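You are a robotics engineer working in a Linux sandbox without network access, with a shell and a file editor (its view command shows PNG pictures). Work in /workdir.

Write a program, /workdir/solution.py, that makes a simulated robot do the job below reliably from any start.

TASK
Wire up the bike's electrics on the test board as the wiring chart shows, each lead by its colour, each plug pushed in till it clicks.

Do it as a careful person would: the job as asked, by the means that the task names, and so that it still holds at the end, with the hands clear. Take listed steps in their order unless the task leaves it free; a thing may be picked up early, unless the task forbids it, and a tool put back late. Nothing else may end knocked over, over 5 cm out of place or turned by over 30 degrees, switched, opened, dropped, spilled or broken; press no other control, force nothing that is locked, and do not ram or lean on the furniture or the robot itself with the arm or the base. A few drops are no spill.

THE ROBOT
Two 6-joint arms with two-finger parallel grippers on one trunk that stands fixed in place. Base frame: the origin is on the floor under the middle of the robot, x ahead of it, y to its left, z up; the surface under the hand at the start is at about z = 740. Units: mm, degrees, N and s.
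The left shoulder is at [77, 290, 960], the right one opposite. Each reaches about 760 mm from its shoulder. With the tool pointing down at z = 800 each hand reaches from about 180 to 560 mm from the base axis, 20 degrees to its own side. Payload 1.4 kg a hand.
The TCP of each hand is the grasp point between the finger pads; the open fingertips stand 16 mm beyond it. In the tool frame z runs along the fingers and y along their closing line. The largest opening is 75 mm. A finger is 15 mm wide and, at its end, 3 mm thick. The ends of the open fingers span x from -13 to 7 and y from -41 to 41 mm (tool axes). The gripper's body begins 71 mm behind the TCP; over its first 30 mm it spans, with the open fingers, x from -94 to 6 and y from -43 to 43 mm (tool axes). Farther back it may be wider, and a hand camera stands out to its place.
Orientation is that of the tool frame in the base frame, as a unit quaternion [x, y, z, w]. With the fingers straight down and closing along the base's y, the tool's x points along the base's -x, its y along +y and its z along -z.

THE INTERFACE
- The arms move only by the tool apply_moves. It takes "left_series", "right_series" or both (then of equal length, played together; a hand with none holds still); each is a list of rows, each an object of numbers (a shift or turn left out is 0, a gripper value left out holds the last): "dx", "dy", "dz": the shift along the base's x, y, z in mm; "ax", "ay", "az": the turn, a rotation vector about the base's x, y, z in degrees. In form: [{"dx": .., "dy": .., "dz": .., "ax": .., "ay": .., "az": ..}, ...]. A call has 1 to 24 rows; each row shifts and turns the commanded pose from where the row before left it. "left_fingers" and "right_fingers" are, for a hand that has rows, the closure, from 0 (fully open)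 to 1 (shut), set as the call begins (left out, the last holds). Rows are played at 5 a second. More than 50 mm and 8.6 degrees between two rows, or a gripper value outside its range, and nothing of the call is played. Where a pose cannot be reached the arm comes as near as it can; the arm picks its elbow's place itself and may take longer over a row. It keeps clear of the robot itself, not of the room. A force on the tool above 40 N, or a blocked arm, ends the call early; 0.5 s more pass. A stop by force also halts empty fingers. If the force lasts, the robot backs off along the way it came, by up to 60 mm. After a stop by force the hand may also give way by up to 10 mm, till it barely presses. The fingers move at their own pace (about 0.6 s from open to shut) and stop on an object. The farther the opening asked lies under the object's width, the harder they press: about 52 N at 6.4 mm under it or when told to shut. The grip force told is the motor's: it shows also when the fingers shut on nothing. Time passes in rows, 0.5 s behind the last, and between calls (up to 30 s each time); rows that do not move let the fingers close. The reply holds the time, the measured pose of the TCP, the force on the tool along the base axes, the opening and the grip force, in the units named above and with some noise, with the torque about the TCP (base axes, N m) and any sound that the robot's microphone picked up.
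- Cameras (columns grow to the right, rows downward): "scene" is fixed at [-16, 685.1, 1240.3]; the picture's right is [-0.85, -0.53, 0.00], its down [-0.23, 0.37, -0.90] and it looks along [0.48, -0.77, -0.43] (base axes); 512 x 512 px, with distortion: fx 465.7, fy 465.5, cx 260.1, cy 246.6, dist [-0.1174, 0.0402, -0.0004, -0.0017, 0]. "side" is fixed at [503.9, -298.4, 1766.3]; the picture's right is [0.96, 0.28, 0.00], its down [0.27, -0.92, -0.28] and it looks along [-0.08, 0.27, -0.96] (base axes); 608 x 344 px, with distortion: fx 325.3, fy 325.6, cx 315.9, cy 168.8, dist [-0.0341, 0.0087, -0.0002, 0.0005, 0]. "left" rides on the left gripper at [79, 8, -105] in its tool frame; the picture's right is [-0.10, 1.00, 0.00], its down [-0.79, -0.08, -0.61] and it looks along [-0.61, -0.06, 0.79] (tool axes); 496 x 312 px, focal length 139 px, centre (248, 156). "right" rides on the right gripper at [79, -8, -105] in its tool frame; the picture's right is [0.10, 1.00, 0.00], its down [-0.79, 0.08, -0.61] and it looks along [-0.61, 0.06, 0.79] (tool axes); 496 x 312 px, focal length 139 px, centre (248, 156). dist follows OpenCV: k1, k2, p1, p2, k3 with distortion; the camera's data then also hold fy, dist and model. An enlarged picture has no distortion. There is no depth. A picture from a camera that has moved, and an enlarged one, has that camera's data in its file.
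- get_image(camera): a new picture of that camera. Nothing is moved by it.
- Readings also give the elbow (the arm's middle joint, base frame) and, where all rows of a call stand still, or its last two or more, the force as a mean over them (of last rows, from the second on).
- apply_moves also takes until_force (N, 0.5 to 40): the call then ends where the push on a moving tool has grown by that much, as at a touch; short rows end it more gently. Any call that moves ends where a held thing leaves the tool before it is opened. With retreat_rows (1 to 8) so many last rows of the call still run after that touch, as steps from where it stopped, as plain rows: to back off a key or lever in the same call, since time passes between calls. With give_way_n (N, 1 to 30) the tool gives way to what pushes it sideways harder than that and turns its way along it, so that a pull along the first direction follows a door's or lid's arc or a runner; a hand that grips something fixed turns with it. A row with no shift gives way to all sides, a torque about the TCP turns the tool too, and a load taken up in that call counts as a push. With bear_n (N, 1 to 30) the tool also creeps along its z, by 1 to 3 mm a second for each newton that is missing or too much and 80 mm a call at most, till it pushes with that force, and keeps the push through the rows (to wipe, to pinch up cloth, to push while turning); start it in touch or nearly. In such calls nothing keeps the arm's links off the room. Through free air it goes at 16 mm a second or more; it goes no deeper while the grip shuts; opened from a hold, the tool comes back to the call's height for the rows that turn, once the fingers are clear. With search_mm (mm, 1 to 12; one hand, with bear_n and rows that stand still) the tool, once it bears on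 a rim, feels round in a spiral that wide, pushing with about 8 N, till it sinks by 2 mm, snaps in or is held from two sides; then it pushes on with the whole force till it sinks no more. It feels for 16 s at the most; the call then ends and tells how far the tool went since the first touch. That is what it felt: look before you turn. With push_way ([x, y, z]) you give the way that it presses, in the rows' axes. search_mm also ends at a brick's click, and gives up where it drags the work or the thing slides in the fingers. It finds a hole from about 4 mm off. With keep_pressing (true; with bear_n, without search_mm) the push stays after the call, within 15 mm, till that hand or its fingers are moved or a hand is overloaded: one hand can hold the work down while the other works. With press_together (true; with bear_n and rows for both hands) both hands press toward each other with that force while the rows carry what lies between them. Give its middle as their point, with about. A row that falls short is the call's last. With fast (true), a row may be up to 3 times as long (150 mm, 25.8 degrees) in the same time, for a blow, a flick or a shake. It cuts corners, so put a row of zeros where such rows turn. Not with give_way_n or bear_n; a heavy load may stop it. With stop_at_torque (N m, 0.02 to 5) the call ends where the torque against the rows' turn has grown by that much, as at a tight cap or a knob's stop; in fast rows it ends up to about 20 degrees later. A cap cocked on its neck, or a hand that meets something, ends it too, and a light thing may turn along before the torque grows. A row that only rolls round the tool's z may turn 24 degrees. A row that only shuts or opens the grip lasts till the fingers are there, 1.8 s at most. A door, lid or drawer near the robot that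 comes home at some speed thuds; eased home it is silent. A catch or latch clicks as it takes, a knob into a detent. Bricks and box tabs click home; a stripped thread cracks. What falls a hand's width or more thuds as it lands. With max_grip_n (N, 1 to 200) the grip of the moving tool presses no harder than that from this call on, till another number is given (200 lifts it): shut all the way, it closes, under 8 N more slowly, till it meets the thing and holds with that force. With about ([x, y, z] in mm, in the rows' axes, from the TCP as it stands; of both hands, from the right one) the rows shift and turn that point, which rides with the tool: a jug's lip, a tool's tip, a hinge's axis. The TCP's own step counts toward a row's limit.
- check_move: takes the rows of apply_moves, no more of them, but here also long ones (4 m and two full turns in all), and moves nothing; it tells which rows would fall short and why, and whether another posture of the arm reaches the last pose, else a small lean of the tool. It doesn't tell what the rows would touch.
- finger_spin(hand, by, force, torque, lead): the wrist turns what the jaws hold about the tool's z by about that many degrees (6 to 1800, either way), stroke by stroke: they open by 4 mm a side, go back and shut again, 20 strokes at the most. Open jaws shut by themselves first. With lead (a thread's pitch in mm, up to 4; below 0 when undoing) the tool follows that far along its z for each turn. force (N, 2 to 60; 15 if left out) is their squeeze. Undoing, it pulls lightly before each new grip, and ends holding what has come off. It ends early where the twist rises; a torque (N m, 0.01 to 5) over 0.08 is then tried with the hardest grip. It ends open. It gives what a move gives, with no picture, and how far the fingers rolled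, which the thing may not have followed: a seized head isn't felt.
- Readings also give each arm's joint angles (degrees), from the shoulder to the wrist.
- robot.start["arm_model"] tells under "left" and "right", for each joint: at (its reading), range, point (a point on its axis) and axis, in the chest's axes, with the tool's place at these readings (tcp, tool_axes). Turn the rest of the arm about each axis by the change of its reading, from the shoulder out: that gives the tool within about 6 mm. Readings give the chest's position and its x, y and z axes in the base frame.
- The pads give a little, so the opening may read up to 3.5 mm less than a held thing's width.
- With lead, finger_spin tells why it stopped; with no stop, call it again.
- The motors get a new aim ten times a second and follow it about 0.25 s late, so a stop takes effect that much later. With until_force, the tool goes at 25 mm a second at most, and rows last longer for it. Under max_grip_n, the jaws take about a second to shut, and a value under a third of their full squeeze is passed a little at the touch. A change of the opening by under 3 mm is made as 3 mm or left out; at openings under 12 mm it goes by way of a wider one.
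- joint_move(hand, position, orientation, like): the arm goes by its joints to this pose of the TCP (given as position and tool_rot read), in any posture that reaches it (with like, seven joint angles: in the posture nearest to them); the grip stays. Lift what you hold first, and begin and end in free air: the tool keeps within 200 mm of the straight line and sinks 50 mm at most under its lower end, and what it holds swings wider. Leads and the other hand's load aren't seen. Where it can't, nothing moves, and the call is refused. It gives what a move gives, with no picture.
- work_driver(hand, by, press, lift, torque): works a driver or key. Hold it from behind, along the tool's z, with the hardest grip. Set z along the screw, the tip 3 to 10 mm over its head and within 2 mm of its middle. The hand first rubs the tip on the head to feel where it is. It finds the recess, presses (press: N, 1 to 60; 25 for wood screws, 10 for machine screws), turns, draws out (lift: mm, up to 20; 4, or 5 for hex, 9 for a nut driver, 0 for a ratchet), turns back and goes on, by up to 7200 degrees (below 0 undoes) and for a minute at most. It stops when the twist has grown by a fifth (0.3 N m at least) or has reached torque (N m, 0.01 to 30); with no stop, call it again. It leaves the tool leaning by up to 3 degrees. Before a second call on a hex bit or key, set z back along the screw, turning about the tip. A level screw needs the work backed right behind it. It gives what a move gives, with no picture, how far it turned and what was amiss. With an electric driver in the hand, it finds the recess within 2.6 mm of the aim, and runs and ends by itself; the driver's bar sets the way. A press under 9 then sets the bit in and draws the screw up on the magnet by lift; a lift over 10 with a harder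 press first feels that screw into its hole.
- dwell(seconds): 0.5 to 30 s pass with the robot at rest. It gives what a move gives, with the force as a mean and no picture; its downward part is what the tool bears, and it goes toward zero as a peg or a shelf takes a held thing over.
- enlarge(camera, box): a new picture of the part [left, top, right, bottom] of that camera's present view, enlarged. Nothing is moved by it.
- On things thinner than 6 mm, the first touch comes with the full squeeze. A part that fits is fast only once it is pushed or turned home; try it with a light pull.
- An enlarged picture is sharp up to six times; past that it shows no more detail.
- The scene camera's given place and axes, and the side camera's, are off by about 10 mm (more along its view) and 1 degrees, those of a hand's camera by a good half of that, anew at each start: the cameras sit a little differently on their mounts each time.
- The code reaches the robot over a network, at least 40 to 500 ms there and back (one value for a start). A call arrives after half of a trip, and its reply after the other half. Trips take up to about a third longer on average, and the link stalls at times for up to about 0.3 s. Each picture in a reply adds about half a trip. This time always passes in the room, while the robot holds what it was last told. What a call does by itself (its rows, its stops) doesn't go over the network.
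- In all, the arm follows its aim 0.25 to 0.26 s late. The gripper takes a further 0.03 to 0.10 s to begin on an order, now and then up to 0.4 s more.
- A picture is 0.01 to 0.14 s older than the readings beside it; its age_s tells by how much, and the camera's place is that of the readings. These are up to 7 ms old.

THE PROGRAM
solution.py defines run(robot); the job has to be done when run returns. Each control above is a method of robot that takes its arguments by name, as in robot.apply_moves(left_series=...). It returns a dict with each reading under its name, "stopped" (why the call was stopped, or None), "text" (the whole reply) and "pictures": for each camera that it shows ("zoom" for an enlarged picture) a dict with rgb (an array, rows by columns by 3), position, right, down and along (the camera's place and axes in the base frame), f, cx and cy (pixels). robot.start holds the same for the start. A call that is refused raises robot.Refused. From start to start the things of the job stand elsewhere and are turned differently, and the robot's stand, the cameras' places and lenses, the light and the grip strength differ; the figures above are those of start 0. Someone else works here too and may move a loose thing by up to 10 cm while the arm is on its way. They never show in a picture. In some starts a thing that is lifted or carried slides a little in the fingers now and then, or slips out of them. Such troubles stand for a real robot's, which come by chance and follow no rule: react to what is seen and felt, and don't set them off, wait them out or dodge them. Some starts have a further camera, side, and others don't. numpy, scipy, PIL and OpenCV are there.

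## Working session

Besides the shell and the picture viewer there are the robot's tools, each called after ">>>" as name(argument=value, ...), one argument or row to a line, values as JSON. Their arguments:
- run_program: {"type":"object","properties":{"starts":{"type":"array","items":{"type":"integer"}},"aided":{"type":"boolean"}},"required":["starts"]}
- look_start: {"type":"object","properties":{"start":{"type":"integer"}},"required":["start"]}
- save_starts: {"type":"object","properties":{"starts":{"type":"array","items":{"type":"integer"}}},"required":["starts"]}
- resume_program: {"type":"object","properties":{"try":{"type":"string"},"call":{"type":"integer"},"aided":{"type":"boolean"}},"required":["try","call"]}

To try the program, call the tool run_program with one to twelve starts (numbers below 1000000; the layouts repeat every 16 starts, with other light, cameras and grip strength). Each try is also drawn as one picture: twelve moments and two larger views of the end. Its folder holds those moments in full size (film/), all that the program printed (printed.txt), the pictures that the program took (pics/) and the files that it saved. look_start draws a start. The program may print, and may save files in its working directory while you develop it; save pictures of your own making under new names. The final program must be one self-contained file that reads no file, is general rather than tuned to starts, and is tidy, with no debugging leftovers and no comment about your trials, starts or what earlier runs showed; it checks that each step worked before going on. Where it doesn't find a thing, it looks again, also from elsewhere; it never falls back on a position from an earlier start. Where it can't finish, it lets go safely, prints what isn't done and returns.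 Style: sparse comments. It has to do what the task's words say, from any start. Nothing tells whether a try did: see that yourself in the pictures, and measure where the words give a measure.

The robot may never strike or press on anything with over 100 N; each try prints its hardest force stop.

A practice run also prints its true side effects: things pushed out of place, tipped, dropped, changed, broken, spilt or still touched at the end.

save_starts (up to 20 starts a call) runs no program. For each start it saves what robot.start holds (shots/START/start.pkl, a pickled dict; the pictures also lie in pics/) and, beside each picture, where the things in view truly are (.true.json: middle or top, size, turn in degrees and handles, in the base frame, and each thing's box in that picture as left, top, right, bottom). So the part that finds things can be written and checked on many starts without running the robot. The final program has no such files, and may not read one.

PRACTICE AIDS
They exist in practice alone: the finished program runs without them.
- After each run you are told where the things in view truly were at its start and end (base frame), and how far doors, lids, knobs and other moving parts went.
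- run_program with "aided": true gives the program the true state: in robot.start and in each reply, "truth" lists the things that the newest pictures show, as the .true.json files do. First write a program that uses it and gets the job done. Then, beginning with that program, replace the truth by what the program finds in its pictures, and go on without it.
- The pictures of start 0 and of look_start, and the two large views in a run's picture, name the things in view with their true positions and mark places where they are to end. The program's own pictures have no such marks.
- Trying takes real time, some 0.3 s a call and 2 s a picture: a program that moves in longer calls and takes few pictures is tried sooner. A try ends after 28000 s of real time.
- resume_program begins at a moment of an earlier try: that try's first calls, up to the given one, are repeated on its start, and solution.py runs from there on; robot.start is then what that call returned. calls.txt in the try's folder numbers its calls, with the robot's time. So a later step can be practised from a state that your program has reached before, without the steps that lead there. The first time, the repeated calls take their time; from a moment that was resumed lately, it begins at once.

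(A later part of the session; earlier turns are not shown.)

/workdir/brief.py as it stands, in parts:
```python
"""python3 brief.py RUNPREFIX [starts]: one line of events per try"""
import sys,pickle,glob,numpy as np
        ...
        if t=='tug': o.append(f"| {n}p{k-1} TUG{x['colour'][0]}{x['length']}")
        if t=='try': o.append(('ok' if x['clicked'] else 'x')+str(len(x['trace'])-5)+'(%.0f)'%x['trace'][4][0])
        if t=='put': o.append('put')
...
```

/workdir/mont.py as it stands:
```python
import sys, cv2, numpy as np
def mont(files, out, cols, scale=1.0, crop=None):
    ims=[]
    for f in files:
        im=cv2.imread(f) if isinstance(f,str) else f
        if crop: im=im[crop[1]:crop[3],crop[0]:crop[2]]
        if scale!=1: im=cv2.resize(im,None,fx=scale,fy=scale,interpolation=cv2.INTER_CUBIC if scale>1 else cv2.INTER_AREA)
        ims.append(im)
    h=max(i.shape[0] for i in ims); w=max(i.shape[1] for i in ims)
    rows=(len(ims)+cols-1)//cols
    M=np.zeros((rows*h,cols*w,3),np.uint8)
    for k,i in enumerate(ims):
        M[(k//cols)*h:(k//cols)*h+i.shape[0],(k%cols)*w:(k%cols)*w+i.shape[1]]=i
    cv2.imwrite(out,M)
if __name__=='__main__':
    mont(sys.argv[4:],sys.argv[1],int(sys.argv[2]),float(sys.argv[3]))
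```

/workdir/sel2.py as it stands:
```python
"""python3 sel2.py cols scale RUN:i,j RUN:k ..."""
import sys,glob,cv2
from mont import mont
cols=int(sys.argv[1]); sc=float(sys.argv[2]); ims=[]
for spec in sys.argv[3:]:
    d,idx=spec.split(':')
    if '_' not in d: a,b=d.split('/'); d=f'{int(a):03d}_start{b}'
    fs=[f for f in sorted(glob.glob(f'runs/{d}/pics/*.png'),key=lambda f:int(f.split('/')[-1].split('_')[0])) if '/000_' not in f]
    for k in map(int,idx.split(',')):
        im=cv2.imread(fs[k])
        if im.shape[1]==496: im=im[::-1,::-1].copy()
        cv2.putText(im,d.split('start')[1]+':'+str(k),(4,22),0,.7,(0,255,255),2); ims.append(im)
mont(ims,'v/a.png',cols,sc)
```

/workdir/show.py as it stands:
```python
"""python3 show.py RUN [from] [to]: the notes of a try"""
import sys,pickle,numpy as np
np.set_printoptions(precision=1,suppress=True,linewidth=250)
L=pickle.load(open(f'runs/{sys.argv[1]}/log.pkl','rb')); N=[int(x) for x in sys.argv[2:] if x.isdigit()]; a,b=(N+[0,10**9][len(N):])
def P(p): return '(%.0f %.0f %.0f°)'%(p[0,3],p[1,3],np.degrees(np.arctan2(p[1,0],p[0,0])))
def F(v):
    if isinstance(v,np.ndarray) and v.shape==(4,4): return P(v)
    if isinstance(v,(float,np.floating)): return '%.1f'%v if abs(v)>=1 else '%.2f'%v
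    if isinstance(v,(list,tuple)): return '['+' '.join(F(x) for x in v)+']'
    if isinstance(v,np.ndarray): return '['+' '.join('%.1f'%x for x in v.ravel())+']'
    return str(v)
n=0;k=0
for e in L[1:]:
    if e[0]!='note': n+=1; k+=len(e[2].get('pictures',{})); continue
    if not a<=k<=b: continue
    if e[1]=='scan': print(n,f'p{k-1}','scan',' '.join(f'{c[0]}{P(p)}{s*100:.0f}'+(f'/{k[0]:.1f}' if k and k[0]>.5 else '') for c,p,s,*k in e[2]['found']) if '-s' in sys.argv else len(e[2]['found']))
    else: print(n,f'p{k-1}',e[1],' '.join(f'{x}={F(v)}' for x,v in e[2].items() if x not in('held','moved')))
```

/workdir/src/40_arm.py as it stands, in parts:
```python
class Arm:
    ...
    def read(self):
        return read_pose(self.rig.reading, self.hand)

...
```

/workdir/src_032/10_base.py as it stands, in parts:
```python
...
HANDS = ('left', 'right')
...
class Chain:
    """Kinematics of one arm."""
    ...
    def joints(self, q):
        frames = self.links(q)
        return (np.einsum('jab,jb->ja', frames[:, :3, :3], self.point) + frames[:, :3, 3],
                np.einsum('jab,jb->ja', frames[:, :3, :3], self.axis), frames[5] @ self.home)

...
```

>>> run_program(
  starts=[0,1,2,3,4,5],
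  aided=true,
)

```text
start 0: the program ran to its end; ended at 394 s after 254 calls; force stops 0; side effects: none; picture: runs/034_start0/film.png
truly, at the start (base frame, mm): white lead middle [337.0, 112.0, 742.0]; white plug middle [452.0, 122.0, 746.0], turned -103.0 degrees; white plug middle [441.0, 75.0, 746.0], turned -103.0 degrees; purple lead middle [289.0, -199.0, 742.0]; purple plug middle [393.0, -244.0, 746.0], turned -128.0 degrees; purple plug middle [363.0, -283.0, 746.0], turned -120.0 degrees; orange lead middle [279.0, 268.0, 743.0]; orange plug middle [389.0, 295.0, 746.0], turned -87.0 degrees; orange plug middle [384.0, 278.0, 746.0], turned -71.0 degrees; red lead middle [257.0, -178.0, 744.0]; red plug middle [359.0, -145.0, 746.0], turned -92.0 degrees; red plug middle [374.0, -199.0, 747.0], turned -90.0 degrees; yellow lead middle [266.0, 199.0, 742.0]; yellow plug middle [378.0, 189.0, 746.0], turned -104.0 degrees; yellow plug middle [364.0, 143.0, 746.0], turned -109.0 degrees; blue lead middle [333.0, -325.0, 742.0]
truly, at the end (base frame, mm): white lead middle [337.0, 112.0, 742.0]; white plug middle [452.0, 122.0, 746.0], turned -103.0 degrees; white plug middle [441.0, 75.0, 746.0], turned -103.0 degrees; purple lead middle [289.0, -199.0, 742.0]; purple plug middle [393.0, -244.0, 746.0], turned -128.0 degrees; purple plug middle [363.0, -283.0, 746.0], turned -120.0 degrees; orange lead middle [378.0, 55.0, 760.0]; orange plug middle [479.0, -20.0, 778.0], turned -20.0 degrees; orange plug middle [479.0, 127.0, 777.0], turned 47.0 degrees; red lead middle [374.0, -54.0, 760.0]; red plug middle [479.0, 23.0, 777.0], turned -90.0 degrees; red plug middle [479.0, -128.0, 778.0], turned -89.0 degrees; yellow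 lead middle [266.0, 199.0, 742.0]; yellow plug middle [378.0, 189.0, 746.0], turned -104.0 degrees; yellow plug middle [364.0, 143.0, 746.0], turned -109.0 degrees; blue lead middle [333.0, -325.0, 742.0]

start 1: the program ran to its end; ended at 623 s after 320 calls; force stops 0; side effects: none; picture: runs/034_start1/film.png
truly, at the start (base frame, mm): white lead middle [330.0, 78.0, 742.0]; white plug middle [443.0, 66.0, 746.0], turned -108.0 degrees; white plug middle [428.0, 20.0, 746.0], turned -108.0 degrees; purple lead middle [253.0, -332.0, 741.0]; purple plug middle [360.0, -289.0, 746.0], turned -78.0 degrees; purple plug middle [362.0, -333.0, 747.0], turned -75.0 degrees; orange lead middle [347.0, 297.0, 742.0]; orange plug middle [460.0, 296.0, 746.0], turned -103.0 degrees; orange plug middle [449.0, 249.0, 746.0], turned -103.0 degrees; red lead middle [285.0, -168.0, 743.0]; red plug middle [381.0, -159.0, 747.0], turned -111.0 degrees; red plug middle [406.0, -205.0, 746.0], turned -95.0 degrees; yellow lead middle [336.0, 180.0, 742.0]; yellow plug middle [447.0, 201.0, 746.0], turned -91.0 degrees; yellow plug middle [446.0, 153.0, 746.0], turned -91.0 degrees; blue lead middle [337.0, -384.0, 743.0]
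truly, at the end (base frame, mm): white lead middle [330.0, 78.0, 742.0]; white plug middle [443.0, 66.0, 746.0], turned -108.0 degrees; white plug middle [428.0, 22.0, 746.0], turned -108.0 degrees; purple lead middle [253.0, -332.0, 741.0]; purple plug middle [360.0, -289.0, 746.0], turned -78.0 degrees; purple plug middle [362.0, -333.0, 747.0], turned -75.0 degrees; orange lead middle [382.0, 92.0, 759.0]; orange plug middle [529.0, 77.0, 778.0], turned -62.0 degrees; orange plug middle [377.0, 17.0, 749.0], turned 101.0 degrees; red lead middle [425.0, -104.0, 760.0]; red plug middle [529.0, -27.0, 778.0], turned -90.0 degrees; red plug middle [529.0, -178.0, 778.0], turned -90.0 degrees; yellow lead middle [336.0, 180.0, 742.0]; yellow plug middle [447.0, 201.0, 746.0], turned -91.0 degrees; yellow plug middle [446.0, 153.0, 746.0], turned -91.0 degrees; blue lead middle [337.0, -384.0, 743.0]
Traceback (most recent call last):
  File "solution.py", line 1740, in run
    _run(ROBOT)
    ~~~~^^^^^^^
  File "solution.py", line 1693, in run
    job.take_seated(arm, socket); x0 = true_x(socket); start = arm.read
    ~~~~~~~~~~~~~~~^^^^^^^^^^^^^
  File "solution.py", line 1301, in take_seated
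    raise Trouble(f'the {self.chart[socket]} plug has come out')
<run_path>.Trouble: the yellow plug has come out

start 2: the program ran to its end; ended at 507 s after 293 calls; force stops 0; side effects: none; picture: runs/034_start2/film.png
truly, at the start (base frame, mm): white lead middle [311.0, 81.0, 742.0]; white plug middle [419.0, 113.0, 746.0], turned -86.0 degrees; white plug middle [423.0, 65.0, 746.0], turned -86.0 degrees; purple lead middle [275.0, -198.0, 742.0]; purple plug middle [387.0, -187.0, 746.0], turned -97.0 degrees; purple plug middle [382.0, -235.0, 746.0], turned -97.0 degrees; orange lead middle [320.0, 379.0, 742.0]; orange plug middle [430.0, 407.0, 746.0], turned -88.0 degrees; orange plug middle [432.0, 359.0, 746.0], turned -88.0 degrees; red lead middle [335.0, -38.0, 743.0]; red plug middle [448.0, -53.0, 746.0], turned -104.0 degrees; red plug middle [431.0, -97.0, 746.0], turned -110.0 degrees; yellow lead middle [336.0, 229.0, 742.0]; yellow plug middle [437.0, 279.0, 746.0], turned -76.0 degrees; yellow plug middle [449.0, 232.0, 746.0], turned -76.0 degrees; blue lead middle [304.0, -280.0, 742.0]
truly, at the end (base frame, mm): white lead middle [311.0, 81.0, 742.0]; white plug middle [419.0, 113.0, 746.0], turned -86.0 degrees; white plug middle [423.0, 65.0, 746.0], turned -86.0 degrees; purple lead middle [273.0, -204.0, 742.0]; purple plug middle [387.0, -187.0, 746.0], turned -97.0 degrees; purple plug middle [376.0, -259.0, 746.0], turned -103.0 degrees; orange lead middle [320.0, 379.0, 742.0]; orange plug middle [430.0, 407.0, 746.0], turned -88.0 degrees; orange plug middle [432.0, 359.0, 746.0], turned -88.0 degrees; red lead middle [317.0, -29.0, 752.0]; red plug middle [310.0, -62.0, 748.0], turned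 131.0 degrees; red plug middle [335.0, -137.0, 747.0], turned -64.0 degrees; yellow lead middle [375.0, -115.0, 760.0]; yellow plug middle [479.0, -35.0, 778.0], turned -90.0 degrees; yellow plug middle [479.0, -183.0, 777.0], turned -90.0 degrees; blue lead middle [304.0, -280.0, 742.0]

start 3: the program ran to its end; ended at 431 s after 268 calls; force stops 0; side effects: none; picture: runs/034_start3/film.png
truly, at the start (base frame, mm): white lead middle [333.0, 119.0, 742.0]; white plug middle [447.0, 116.0, 746.0], turned -104.0 degrees; white plug middle [435.0, 70.0, 746.0], turned -104.0 degrees; purple lead middle [289.0, -325.0, 743.0]; purple plug middle [368.0, -244.0, 746.0], turned -57.0 degrees; purple plug middle [395.0, -284.0, 747.0], turned -57.0 degrees; orange lead middle [372.0, 310.0, 742.0]; orange plug middle [483.0, 342.0, 746.0], turned -86.0 degrees; orange plug middle [481.0, 293.0, 746.0], turned -84.0 degrees; red lead middle [327.0, -129.0, 742.0]; red plug middle [440.0, -131.0, 746.0], turned -103.0 degrees; red plug middle [430.0, -178.0, 746.0], turned -103.0 degrees; yellow lead middle [320.0, 233.0, 742.0]; yellow plug middle [425.0, 220.0, 746.0], turned -110.0 degrees; yellow plug middle [423.0, 178.0, 746.0], turned -115.0 degrees; blue lead middle [370.0, -375.0, 742.0]
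truly, at the end (base frame, mm): white lead middle [333.0, 119.0, 742.0]; white plug middle [447.0, 116.0, 746.0], turned -104.0 degrees; white plug middle [435.0, 70.0, 746.0], turned -104.0 degrees; purple lead middle [291.0, -327.0, 743.0]; purple plug middle [368.0, -244.0, 746.0], turned -57.0 degrees; purple plug middle [413.0, -324.0, 747.0], turned -88.0 degrees; orange lead middle [372.0, 310.0, 742.0]; orange plug middle [483.0, 342.0, 746.0], turned -86.0 degrees; orange plug middle [481.0, 293.0, 746.0], turned -84.0 degrees; red lead middle [427.0, -48.0, 756.0]; red plug middle [528.0, 23.0, 777.0], turned -90.0 degrees; red plug middle [529.0, -128.0, 778.0], turned -90.0 degrees; yellow lead middle [425.0, -158.0, 758.0]; yellow plug middle [529.0, -85.0, 778.0], turned -90.0 degrees; yellow plug middle [529.0, -233.0, 778.0], turned -91.0 degrees; blue lead middle [370.0, -375.0, 742.0]

start 4: the program ran to its end; ended at 478 s after 256 calls; force stops 0; side effects: none; picture: runs/034_start4/film.png
truly, at the start (base frame, mm): white lead middle [296.0, -27.0, 742.0]; white plug middle [402.0, 15.0, 746.0], turned -81.0 degrees; white plug middle [409.0, -32.0, 746.0], turned -81.0 degrees; purple lead middle [257.0, -362.0, 742.0]; purple plug middle [368.0, -340.0, 746.0], turned -91.0 degrees; purple plug middle [367.0, -388.0, 746.0], turned -91.0 degrees; orange lead middle [265.0, 209.0, 742.0]; orange plug middle [377.0, 221.0, 746.0], turned -96.0 degrees; orange plug middle [372.0, 173.0, 746.0], turned -96.0 degrees; red lead middle [316.0, -214.0, 742.0]; red plug middle [429.0, -217.0, 746.0], turned -103.0 degrees; red plug middle [418.0, -263.0, 746.0], turned -103.0 degrees; yellow lead middle [280.0, 129.0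, 742.0]; yellow plug middle [393.0, 128.0, 746.0], turned -103.0 degrees; yellow plug middle [382.0, 81.0, 746.0], turned -103.0 degrees; blue lead middle [312.0, -480.0, 742.0]
truly, at the end (base frame, mm): white lead middle [296.0, -27.0, 742.0]; white plug middle [401.0, 15.0, 746.0], turned -82.0 degrees; white plug middle [409.0, -32.0, 746.0], turned -81.0 degrees; purple lead middle [257.0, -362.0, 742.0]; purple plug middle [368.0, -340.0, 746.0], turned -91.0 degrees; purple plug middle [367.0, -388.0, 746.0], turned -91.0 degrees; orange lead middle [357.0, -69.0, 761.0]; orange plug middle [479.0, 27.0, 778.0], turned -90.0 degrees; orange plug middle [403.0, -192.0, 747.0], turned -69.0 degrees; red lead middle [374.0, -153.0, 761.0]; red plug middle [479.0, -77.0, 778.0], turned -90.0 degrees; red plug middle [479.0, -228.0, 778.0], turned -90.0 degrees; yellow lead middle [280.0, 129.0, 742.0]; yellow plug middle [393.0, 128.0, 746.0], turned -103.0 degrees; yellow plug middle [382.0, 82.0, 746.0], turned -103.0 degrees; blue lead middle [312.0, -480.0, 742.0]
Traceback (most recent call last):
  File "solution.py", line 1740, in run
    _run(ROBOT)
    ~~~~^^^^^^^
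  File "solution.py", line 1693, in run
    job.take_seated(arm, socket); x0 = true_x(socket); start = arm.read
    ~~~~~~~~~~~~~~~^^^^^^^^^^^^^
  File "solution.py", line 1301, in take_seated
    raise Trouble(f'the {self.chart[socket]} plug has come out')
<run_path>.Trouble: the yellow plug has come out

start 5: the program ran to its end; ended at 624 s after 330 calls; force stops 0; side effects: loom yellow lead b is still touched; picture: runs/034_start5/film.png
truly, at the start (base frame, mm): white lead middle [336.0, 169.0, 742.0]; white plug middle [449.0, 155.0, 746.0], turned -110.0 degrees; white plug middle [432.0, 110.0, 746.0], turned -110.0 degrees; purple lead middle [395.0, -161.0, 742.0]; purple plug middle [498.0, -206.0, 746.0], turned -125.0 degrees; purple plug middle [470.0, -245.0, 746.0], turned -125.0 degrees; orange lead middle [384.0, 396.0, 742.0]; orange plug middle [497.0, 385.0, 746.0], turned -108.0 degrees; orange plug middle [482.0, 339.0, 746.0], turned -108.0 degrees; red lead middle [252.0, -29.0, 741.0]; red plug middle [364.0, -45.0, 746.0], turned -110.0 degrees; red plug middle [348.0, -90.0, 746.0], turned -110.0 degrees; yellow lead middle [336.0, 240.0, 742.0]; yellow plug middle [448.0, 258.0, 746.0], turned -93.0 degrees; yellow plug middle [446.0, 210.0, 746.0], turned -93.0 degrees; blue lead middle [349.0, -338.0, 742.0]
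truly, at the end (base frame, mm): white lead middle [336.0, 169.0, 742.0]; white plug middle [449.0, 155.0, 746.0], turned -110.0 degrees; white plug middle [432.0, 110.0, 746.0], turned -110.0 degrees; purple lead middle [394.0, -161.0, 742.0]; purple plug middle [496.0, -209.0, 746.0], turned -132.0 degrees; purple plug middle [469.0, -244.0, 746.0], turned -123.0 degrees; orange lead middle [384.0, 396.0, 742.0]; orange plug middle [497.0, 385.0, 746.0], turned -108.0 degrees; orange plug middle [482.0, 339.0, 746.0], turned -108.0 degrees; red lead middle [432.0, -20.0, 759.0]; red plug middle [529.0, 73.0, 778.0], turned -6.0 degrees; red plug middle [528.0, -78.0, 777.0], turned -43.0 degrees; yellow lead middle [348.0, -60.0, 744.0]; yellow plug middle [450.0, -111.0, 746.0], turned -118.0 degrees; yellow plug middle [447.0, -43.0, 763.0], turned -89.0 degrees; blue lead middle [349.0, -338.0, 742.0]
capped
```

```bash
cd /workdir && python3 - <<'E'
s=open('brief.py').read()
s=s.replace("""        if t=='try': o.append(('ok' if x['clicked'] else 'x')+str(len(x['trace'])-5)+'(%.0f)'%x['trace'][4][0])""",
"""        if t=='probe': pushes=0; pr=x['now'][0]
        if t=='push': pushes+=1
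        if t=='try': o.append(('ok' if x['clicked'] else 'x')+str(pushes)+('' if x['clicked'] else '(%.0f)'%pr))
        if t=='unplug': o.append(f"| {n}p{k-1} UNPLUG{x['socket']}")
        if t=='press': o.append(f"| {n}p{k-1} PRESS{x['socket']}")""").replace("n=k=0;","n=k=pushes=0;")
open('brief.py','w').write(s)
E
python3 brief.py 034; for s in 0 2 3; do python3 show.py 034_start$s | grep -E "seated|pulled|partial|proud|pressed|depth" | cut -c1-150; done
```

```text
0 n=254 t=394 cpu=10 | 39p21 TUGo391.0 | 55p23 TUGo391.0 | 73p26 oL6 ok1 | 100p30 UNPLUG6 POP ok1 | 128p33 oR3 ok1 | 155p38 rR8 ok1 | 184p42 rL5 [186 something lies on or beside red plug] | 190p44 rL5 ok1

1 n=320 t=0 cpu=11 | 39p21 TUGo391.0 | 59p24 oL6 ok1 | 87p28 UNPLUG6 POP x1(4) x1(4) [121 orange plug did not go in] put | 131p31 oL6 ok1 | 161p35 UNPLUG6 POP x3(5) x3(5) [200 orange plug did not go in] put | 210p38 oL3 ok1 | 239p42 oL6 [247 fingers did not close on plug alone] | 251p45 oL6 [263 fingers did not close on plug alone] | 268p49 rR8 ok1 | 295p53 rR5 ok1 EMPTY7

2 n=293 t=507 cpu=15 | 40p21 TUGr391.0 LEANT LEANT | 57p23 rR5 [59 something lies on or beside red plug] | 64p26 rL8 [66 no red plug there] | 74p29 rL5 [76 no red plug there] | 84p32 rL8 [86 no red plug there] | 91p34 TUGr367.0 | 113p37 rL8 [120 fingers did not get down beside red pl] | 126p40 rL8 [133 fingers did not get down beside red pl] | 139p44 yL7 ok1 | 167p48 UNPLUG7 POP x3(4) x3(5) [204 yellow plug did not go in] put | 211p51 yR10 ok1 | 242p55 yR7 ok1

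3 n=268 t=431 cpu=11 | 40p21 TUGr391.0 | 57p23 rR8 [59 something lies on or beside red plug] | 63p26 rR5 ok1 | 91p30 UNPLUG5 POP ok2 | 119p33 rR8 ok1 | 147p38 yLNone put | 167p42 yR7 ok1 | 195p46 yR10 [210 fingers did not get down beside yellow] | 214p51 yR10 ok1

4 n=256 t=0 cpu=11 | 39p21 TUGo391.0 | 59p24 oL3 [61 something lies on or beside orange plug] | 67p27 oL3 [69 something lies on or beside orange plug] | 73p29 TUGo385.0 | 91p32 oL6 ok1 | 118p36 UNPLUG6 POP x3(4) x3(4) [156 orange plug did not go in] put | 165p39 oR3 ok1 | 194p43 oR6 [196 something lies on or beside orange plug] | 200p45 rR8 ok1 | 229p49 rR5 ok1 EMPTY7

5 n=330 t=624 cpu=13 | 39p21 TUGr391.0 | 56p23 rL5 ok1 | 84p27 UNPLUG5 POP ok1 | 110p30 rR8 [112 red plug lies otherwise than expected] | 116p32 UNPLUG5 POP ok2 | 143p35 rL5 ok1 | 175p41 yL7 ok1 | 204p45 UNPLUG7 POP x3(6) x3(6) [243 yellow plug did not go in] put | 252p48 yR10 ok1 | 279p52 yR7 [281 something lies on or beside yellow plug] | 283p54 yR7 [285 something lies on or beside yellow plug] | 289p56 UNPLUG10 POP x3(4) x3(4) [328 yellow plug did not go in] put

104 p31 seated socket=6 share=1.0 off=[0.4 0.5 -0.0 3.2 -0.0 0.6]
109 p31 pulled now=[-23.5 -3.9 -6.6] heard=pop opening=11.9
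223 p49 seated socket=6 share=0.97 off=[-0.2 -0.4 -0.0 0.0 -0.0 0.5]
226 p49 partial f=4 x=0.00 heard=None
227 p49 partial f=7 x=0.00 heard=None
228 p49 partial f=10 x=0.00 heard=None
229 p49 partial f=13 x=0.00 heard=None
230 p49 partial f=16 x=-1.0 heard=None
231 p49 partial f=19 x=-3.0 heard=None
235 p50 depth socket=6 share=1.0 off=[-3.4 -0.4 0.0 -1.3 -0.8 -0.0]
236 p51 depth socket=8 share=1.0 off=[0.8 -0.1 -0.0 2.6 0.0 0.7]
238 p52 depth socket=3 share=1.0 off=[-1.8 0.5 0.0 2.7 -1.0 0.9]
239 p53 depth socket=5 share=1.0 off=[-1.5 1.5 -0.0 0.0 0.1 0.3]
240 p54 depth socket=6 share=0.85 off=[-4.4 1.3 0.0 -0.5 -0.2 0.8]
243 p55 depth socket=3 share=1.0 off=[-2.0 -1.9 -0.0 1.4 -0.1 0.7]
243 p55 proud proud=[6] x=-3.0
247 p56 seated socket=6 share=1.0 off=[-3.4 -0.3 -0.0 1.3 0.0 1.2]
254 p56 pressed x=0.00
170 p49 seated socket=7 share=1.0 off=[1.9 -1.2 0.0 -0.8 -0.0 -1.0]
174 p49 pulled now=[-19.9 2.8 -4.7] heard=pop opening=12.0
267 p59 seated socket=7 share=0.94 off=[0.6 -0.9 0.0 1.2 -0.1 0.6]
270 p59 partial f=4 x=0.00 heard=None
271 p59 partial f=7 x=0.00 heard=None
272 p59 partial f=10 x=0.00 heard=None
273 p59 partial f=13 x=-1.0 heard=None
274 p59 partial f=16 x=-3.0 heard=None
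278 p60 depth socket=10 share=1.0 off=[-0.9 -0.4 0.0 -0.8 -0.5 0.1]
280 p61 depth socket=7 share=0.88 off=[-4.6 0.9 0.0 -1.0 -0.3 0.0]
281 p62 depth socket=10 share=0.96 off=[-0.7 1.0 0.0 2.1 -0.5 0.3]
283 p63 depth socket=7 share=0.94 off=[-3.6 -0.6 0.0 0.6 -0.2 0.3]
283 p63 proud proud=[] x=-3.0
286 p64 seated socket=7 share=0.94 off=[-3.1 -0.6 -0.0 0.9 0.0 0.4]
293 p64 pressed x=0.00
95 p31 seated socket=5 share=0.97 off=[4.3 0.3 0.0 -1.0 0.1 0.8]
98 p31 pulled now=[-16.8 0.7 -8.3] heard=pop opening=12.0
240 p55 seated socket=7 share=0.77 off=[-0.4 0.1 0.0 -0.1 -0.1 -0.0]
243 p55 partial f=4 x=0.00 heard=None
244 p55 partial f=7 x=0.00 heard=None
245 p55 partial f=10 x=0.00 heard=None
246 p55 partial f=13 x=0.00 heard=None
247 p55 partial f=16 x=0.00 heard=None
248 p55 partial f=19 x=-3.0 heard=None
252 p56 depth socket=10 share=0.98 off=[-0.1 1.5 0.0 -1.4 -0.7 -0.7]
254 p57 depth socket=7 share=0.72 off=[-3.5 2.0 0.0 -1.9 -0.3 -0.4]
255 p58 depth socket=8 share=1.0 off=[-0.3 2.2 -0.0 1.2 0.0 0.8]
256 p59 depth socket=10 share=0.96 off=[-0.3 2.1 0.0 -0.6 -0.1 -0.4]
258 p60 depth socket=5 share=1.0 off=[-3.1 0.3 -0.0 0.2 0.0 -0.2]
259 p61 depth socket=7 share=0.98 off=[-4.1 0.6 -0.0 -1.4 0.5 0.2]
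259 p61 proud proud=[7] x=-3.0
262 p62 seated socket=7 share=0.77 off=[-2.8 0.6 0.0 -0.8 -0.1 -0.3]
268 p62 pressed x=0.00
```

```bash
cd /workdir && python3 sel2.py 4 .75 34/0:23,26 34/2:23,24,26,27,34,37 34/3:23,24 34/4:24,25 34/5:52,53 34/1:42,44; python3 - <<'E'
import pickle
L=pickle.load(open('/workdir/runs/034_start2/log.pkl','rb')); n=0
for e in L[1:]:
    if e[0]=='note':
        if 38<n<58: print(n,e[1])
        continue
    n+=1
    if 'leant' in e[2].get('text',''): print(n,[l for l in e[2]['text'].split('\n') if 'leant' in l],e[2]['right_position'],e[2]['left_position'])
E
```

```text
40 scan
40 spot
40 tug
42 cord
46 shut
48 hoisted
49 hanging
50 ['the right forearm leant on something, up to 24 N'] [279.1, -93.8, 1024.5] [284.2, 354.8, 994.7]
50 landed
51 ['the right forearm leant on something, up to 24 N'] [354.6, -185.4, 800.9] [284.2, 354.8, 994.7]
51 resync
55 resync
57 scan
57 spot
57 plan
57 take
```

View /workdir/v/a.png

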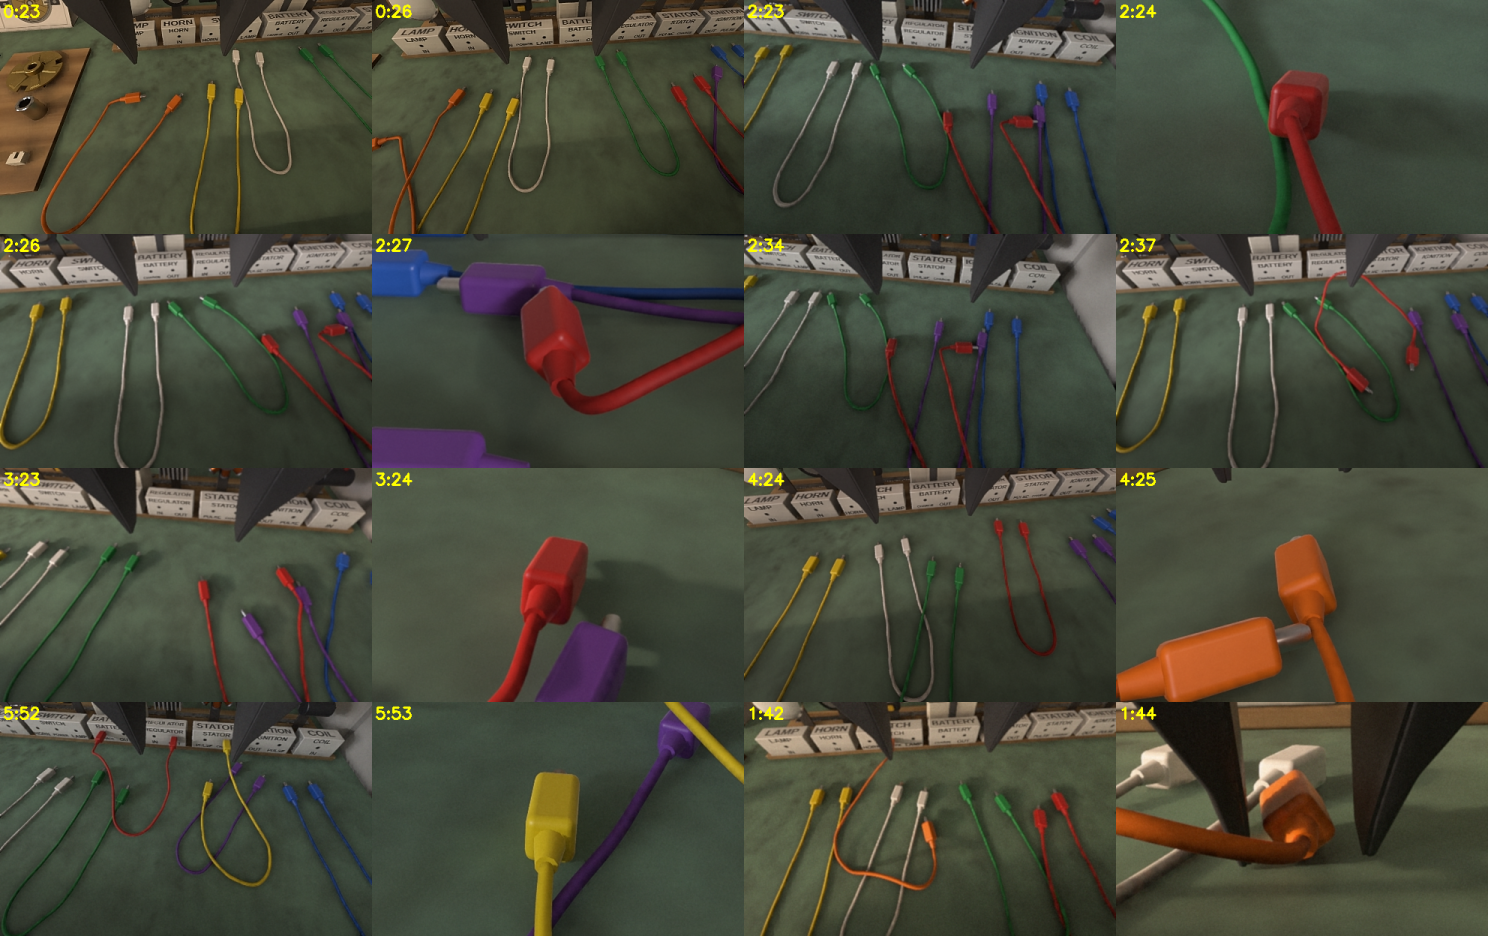

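```bash
cd /workdir && cat > t66.py <<'E'
import pickle,glob,sys
from lib import *
rows=[]
for pre in sys.argv[1:]:
  for d in sorted(glob.glob(f'runs/{pre}_start*')):
    L=pickle.load(open(d+'/log.pkl','rb')); n=0; st=L[0][2]; ch={h:Chain(st,h) for h in HANDS}; prev=None
    for e in L[1:]:
        if e[0]=='note':
            if e[1]=='landed': rows.append((d[5:],n,e[2]['hand'],last[e[2]['hand']+'_joint angles'],'leant' in last['text'],ch[e[2]['hand']].joints(np.radians(last[e[2]['hand']+'_joint angles'])[Chain.JOINTS])[0],last[e[2]['hand']+'_position']))
            continue
        n+=1
        if 'left_position' in e[2]: last=e[2]
        if 'leant' in e[2].get('text',''): print(d,n,[l for l in e[2]['text'].split('\n') if 'leant' in l])
rows.sort(key=lambda r:-r[3][3])
for r in rows[:12]+[r for r in rows if r[4]]: print(r[0],r[1],r[2][0],np.round(r[3])[Chain.JOINTS],r[4],'wrist',r[5][3].round(),r[5][4].round(),'tcp',np.round(r[6]))
E
python3 t66.py 032 033 034
```

```text
runs/034_start2 50 ['the right forearm leant on something, up to 24 N']
runs/034_start2 51 ['the right forearm leant on something, up to 24 N']
032_start25 470 l [ 34. -50. 144.  17.  89.   0.] False wrist [ 114.  264. 1175.] [ 183.  218. 1186.] tcp [ 287.  145. 1050.]
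032_start23 406 l [ 24. -46. 143.  16.  90.  -1.] False wrist [ 135.  266. 1172.] [ 212.  232. 1179.] tcp [ 321.  185. 1036.]
032_start16 750 l [ 15. -55. 143.  23.  87.  -1.] False wrist [ 103.  288. 1181.] [ 183.  266. 1193.] tcp [ 303.  223. 1057.]
034_start2 177 r [ 18. -47. 143.  17.  93.   1.] False wrist [ 134. -276. 1175.] [ 214. -251. 1182.] tcp [ 330. -221. 1040.]
032_start25 422 l [ 29. -46. 142.  14.  89.   0.] False wrist [ 129.  261. 1176.] [ 202.  221. 1187.] tcp [ 312.  157. 1052.]
032_start20 470 l [ 43. -46. 142.  16.  89.  -1.] False wrist [ 118.  246. 1177.] [ 179.  189. 1186.] tcp [ 266.  104. 1046.]
032_start24 481 r [  7.  14. 142.  11.  88.  12.] False wrist [ 296. -270. 1017.] [ 350. -263.  954.] tcp [ 305. -255.  773.]
032_start25 222 r [ 36. -38. 142.  11.  91.   1.] False wrist [ 149. -236. 1166.] [ 217. -188. 1171.] tcp [ 312. -122. 1025.]
032_start24 291 r [  3.  14. 142.  11.  88.   8.] False wrist [ 298. -289. 1016.] [ 353. -286.  953.] tcp [ 308. -275.  772.]
032_start25 51 r [-19. -55. 142.  25.  91.   2.] False wrist [ 103. -315. 1184.] [ 182. -341. 1193.] tcp [ 298. -384. 1054.]
034_start3 178 r [ 22. -38. 142.  13.  88.   3.] False wrist [ 161. -258. 1167.] [ 239. -226. 1168.] tcp [ 338. -178. 1019.]
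032_start22 480 l [ 36. -37. 142.  10.  90.  -2.] False wrist [ 152.  232. 1165.] [ 219.  182. 1169.] tcp [ 313.  116. 1022.]
034_start2 50 r [ 44. -35. 136.  21.  92.   1.] True wrist [ 147. -216. 1190.] [ 207. -158. 1184.] tcp [ 279.  -94. 1024.]
```

```bash
cd /workdir && python3 - <<'E'
import pickle,glob
from lib import *
L=pickle.load(open('/workdir/runs/034_start2/log.pkl','rb')); C=[e for e in L[1:] if e[0]!='note']
ch=Chain(L[0][2],'right')
for n in (48,49,50,51,52):
    r=C[n-1][2]; print(n,r['right_elbow'],r['right_position'],np.round(r['right_joint angles']),r['right_force'])
print(C[49][2]['text'][-600:])
print(np.round(ch.point),np.round(np.degrees(ch.at)))
# extremes of elbow in all runs
E=[]
for d in glob.glob('runs/03[234]_start*'):
    L=pickle.load(open(d+'/log.pkl','rb'))
    for e in L[1:]:
        if e[0]!='note' and 'right_elbow' in e[2]: E.append(e[2]['right_elbow']+[int(d.split('start')[1])%16])
E=np.array(E); print(E[E[:,0]<-25].round()[:40].tolist())
E
ls runs/034_start2/film
```

```text
48 [-32.2, -365.0, 1188.0] [362.2, -91.4, 1213.8] [ 35. -30.   0. 117.   5.  92.   0.] [0.4, -1.9, -2.6]
49 [-10.1, -342.9, 1203.0] [404.3, -93.0, 1214.9] [ 31. -23.   0. 113.   1.  91.   0.] [-1.6, -1.2, -1.3]
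50 [-33.9, -390.9, 1177.0] [279.1, -93.8, 1024.5] [ 44. -35.   0. 136.  21.  92.   1.] [7.8, -2.0, 0.3]
51 [133.9, -269.0, 1216.9] [354.6, -185.4, 800.9] [ 22.  13.   0. 136.   8.  97.  20.] [-0.2, 0.2, 2.6]
52 [143.9, -265.0, 1213.9] [335.8, -193.2, 784.0] [ 23.  16.   0. 137.   9.  98.  21.] [-0.4, -1.2, 0.5]
-6.2, 0.0, 106.3, 72.8, 89.3, -15.6]
left_elbow: [52.1, 298.1, 1222.0]
right_position: [279.1, -93.8, 1024.5]
right_tool_rot: [-0.316, 0.816, 0.174, 0.451]
right_force: [7.8, -2.0, 0.3]
right_wrist_torque: [0.03, -0.04, 0.04]
right_grip_width: 1.2
right_gripper_force: 50.7
right_joint angles: [44.0, -34.8, 0.0, 135.6, 21.4, 91.5, 0.8]
right_elbow: [-33.9, -390.9, 1177.0]
right joints allow a turn about the tool's z of: [120.0, -120.0]
the right forearm leant on something, up to 24 N
chest position: [-0.1, 0.5, 960.0]
chest axes: [[1.0, 0.0, 0.0001], [0.0, 1.0, -0.0007], [-0.0001, 0.0007, 1.0]]
[[  60. -300.  919.]
 [  75. -287.  960.]
 [ 109. -258. 1220.]
 [ 300.  -95. 1253.]
 [ 330.  -70. 1179.]
 [ 300.  -95. 1144.]] [40. 10. 86. 84. 90. 40.]
[[-27.0, -309.0, 1201.0, 5.0], [-139.0, -334.0, 1103.0, 5.0], [-112.0, -271.0, 1138.0, 5.0], [-30.0, -360.0, 1191.0, 8.0], [-50.0, -288.0, 1190.0, 8.0], [-46.0, -312.0, 1192.0, 8.0], [-139.0, -337.0, 1101.0, 8.0], [-47.0, -310.0, 1191.0, 8.0], [-143.0, -327.0, 1099.0, 8.0], [-30.0, -281.0, 1199.0, 8.0], [-130.0, -232.0, 1103.0, 8.0], [-32.0, -365.0, 1188.0, 2.0], [-34.0, -391.0, 1177.0, 2.0], [-104.0, -352.0, 1141.0, 2.0], [-26.0, -335.0, 1199.0, 2.0], [-41.0, -383.0, 1177.0, 2.0], [-31.0, -362.0, 1190.0, 5.0], [-32.0, -368.0, 1187.0, 5.0], [-27.0, -361.0, 1192.0, 5.0], [-58.0, -361.0, 1175.0, 0.0], [-54.0, -301.0, 1188.0, 0.0], [-54.0, -286.0, 1187.0, 0.0], [-146.0, -258.0, 1090.0, 0.0], [-40.0, -269.0, 1193.0, 0.0], [-117.0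, -211.0, 1109.0, 0.0], [-30.0, -329.0, 1198.0, 0.0], [-37.0, -333.0, 1194.0, 0.0], [-52.0, -307.0, 1189.0, 2.0], [-45.0, -316.0, 1192.0, 2.0], [-137.0, -347.0, 1102.0, 2.0], [-34.0, -340.0, 1194.0, 2.0], [-43.0, -288.0, 1193.0, 2.0], [-138.0, -263.0, 1104.0, 2.0], [-44.0, -324.0, 1192.0, 2.0], [-41.0, -287.0, 1194.0, 2.0], [-138.0, -260.0, 1103.0, 2.0], [-67.0, -227.0, 1165.0, 6.0], [-49.0, -375.0, 1175.0, 6.0], [-101.0, -298.0, 1152.0, 6.0], [-104.0, -398.0, 1118.0, 6.0]]
00_0s.png
01_23s.png
02_47s.png
03_71s.png
04_97s.png
05_125s.png
06_168s.png
07_211s.png
08_266s.png
09_330s.png
10_415s.png
11_507s.png
```

>>> look_start(
  start=2,
)

```text
t: 0.0
left_position: [276.7, 184.4, 1011.8]
left_tool_rot: [0.002, 1.0, 0.005, -0.009]
left_force: [-0.4, -0.3, 0.6]
left_wrist_torque: [-0.03, -0.01, 0.03]
left_grip_width: 75.0
left_gripper_force: 0.0
left_joint angles: [24.0, 4.2, 0.0, 93.2, 83.7, 90.2, 23.8]
left_elbow: [96.1, 284.0, 1222.9]
right_position: [256.7, -95.3, 1012.5]
right_tool_rot: [-0.002, 1.0, 0.0, 0.003]
right_force: [-0.3, 0.6, 0.9]
right_wrist_torque: [-0.01, 0.02, 0.02]
right_grip_width: 75.0
right_gripper_force: 0.0
right_joint angles: [40.5, 9.8, 0.0, 86.5, 83.5, 90.2, 40.3]
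right_elbow: [109.1, -258.1, 1219.9]
chest position: [0.0, 0.0, 959.9]
chest axes: [[1.0, 0.0004, 0.0], [-0.0004, 1.0, 0.0], [0.0, 0.0, 1.0]]
pictures: runs/035_start2/pics/000_scene.png, runs/035_start2/pics/000_right.png, runs/035_start2/pics/000_left.png, runs/035_start2/pics/000_side.png
```

```bash
cd /workdir && python3 - <<'E'
import cv2
from mont import mont
ims=[cv2.resize(cv2.imread(f),(760,760) if 'scene' in f else (760,430)) for f in ('runs/034_start2/pics/000_scene.png','runs/034_start2/pics/000_side.png')]
import numpy as np
o=np.zeros((760,1520,3),np.uint8); o[:760,:760]=ims[0]; o[:430,760:]=ims[1]; cv2.imwrite('v/a.png',o)
E
```

```text
(no output)
```

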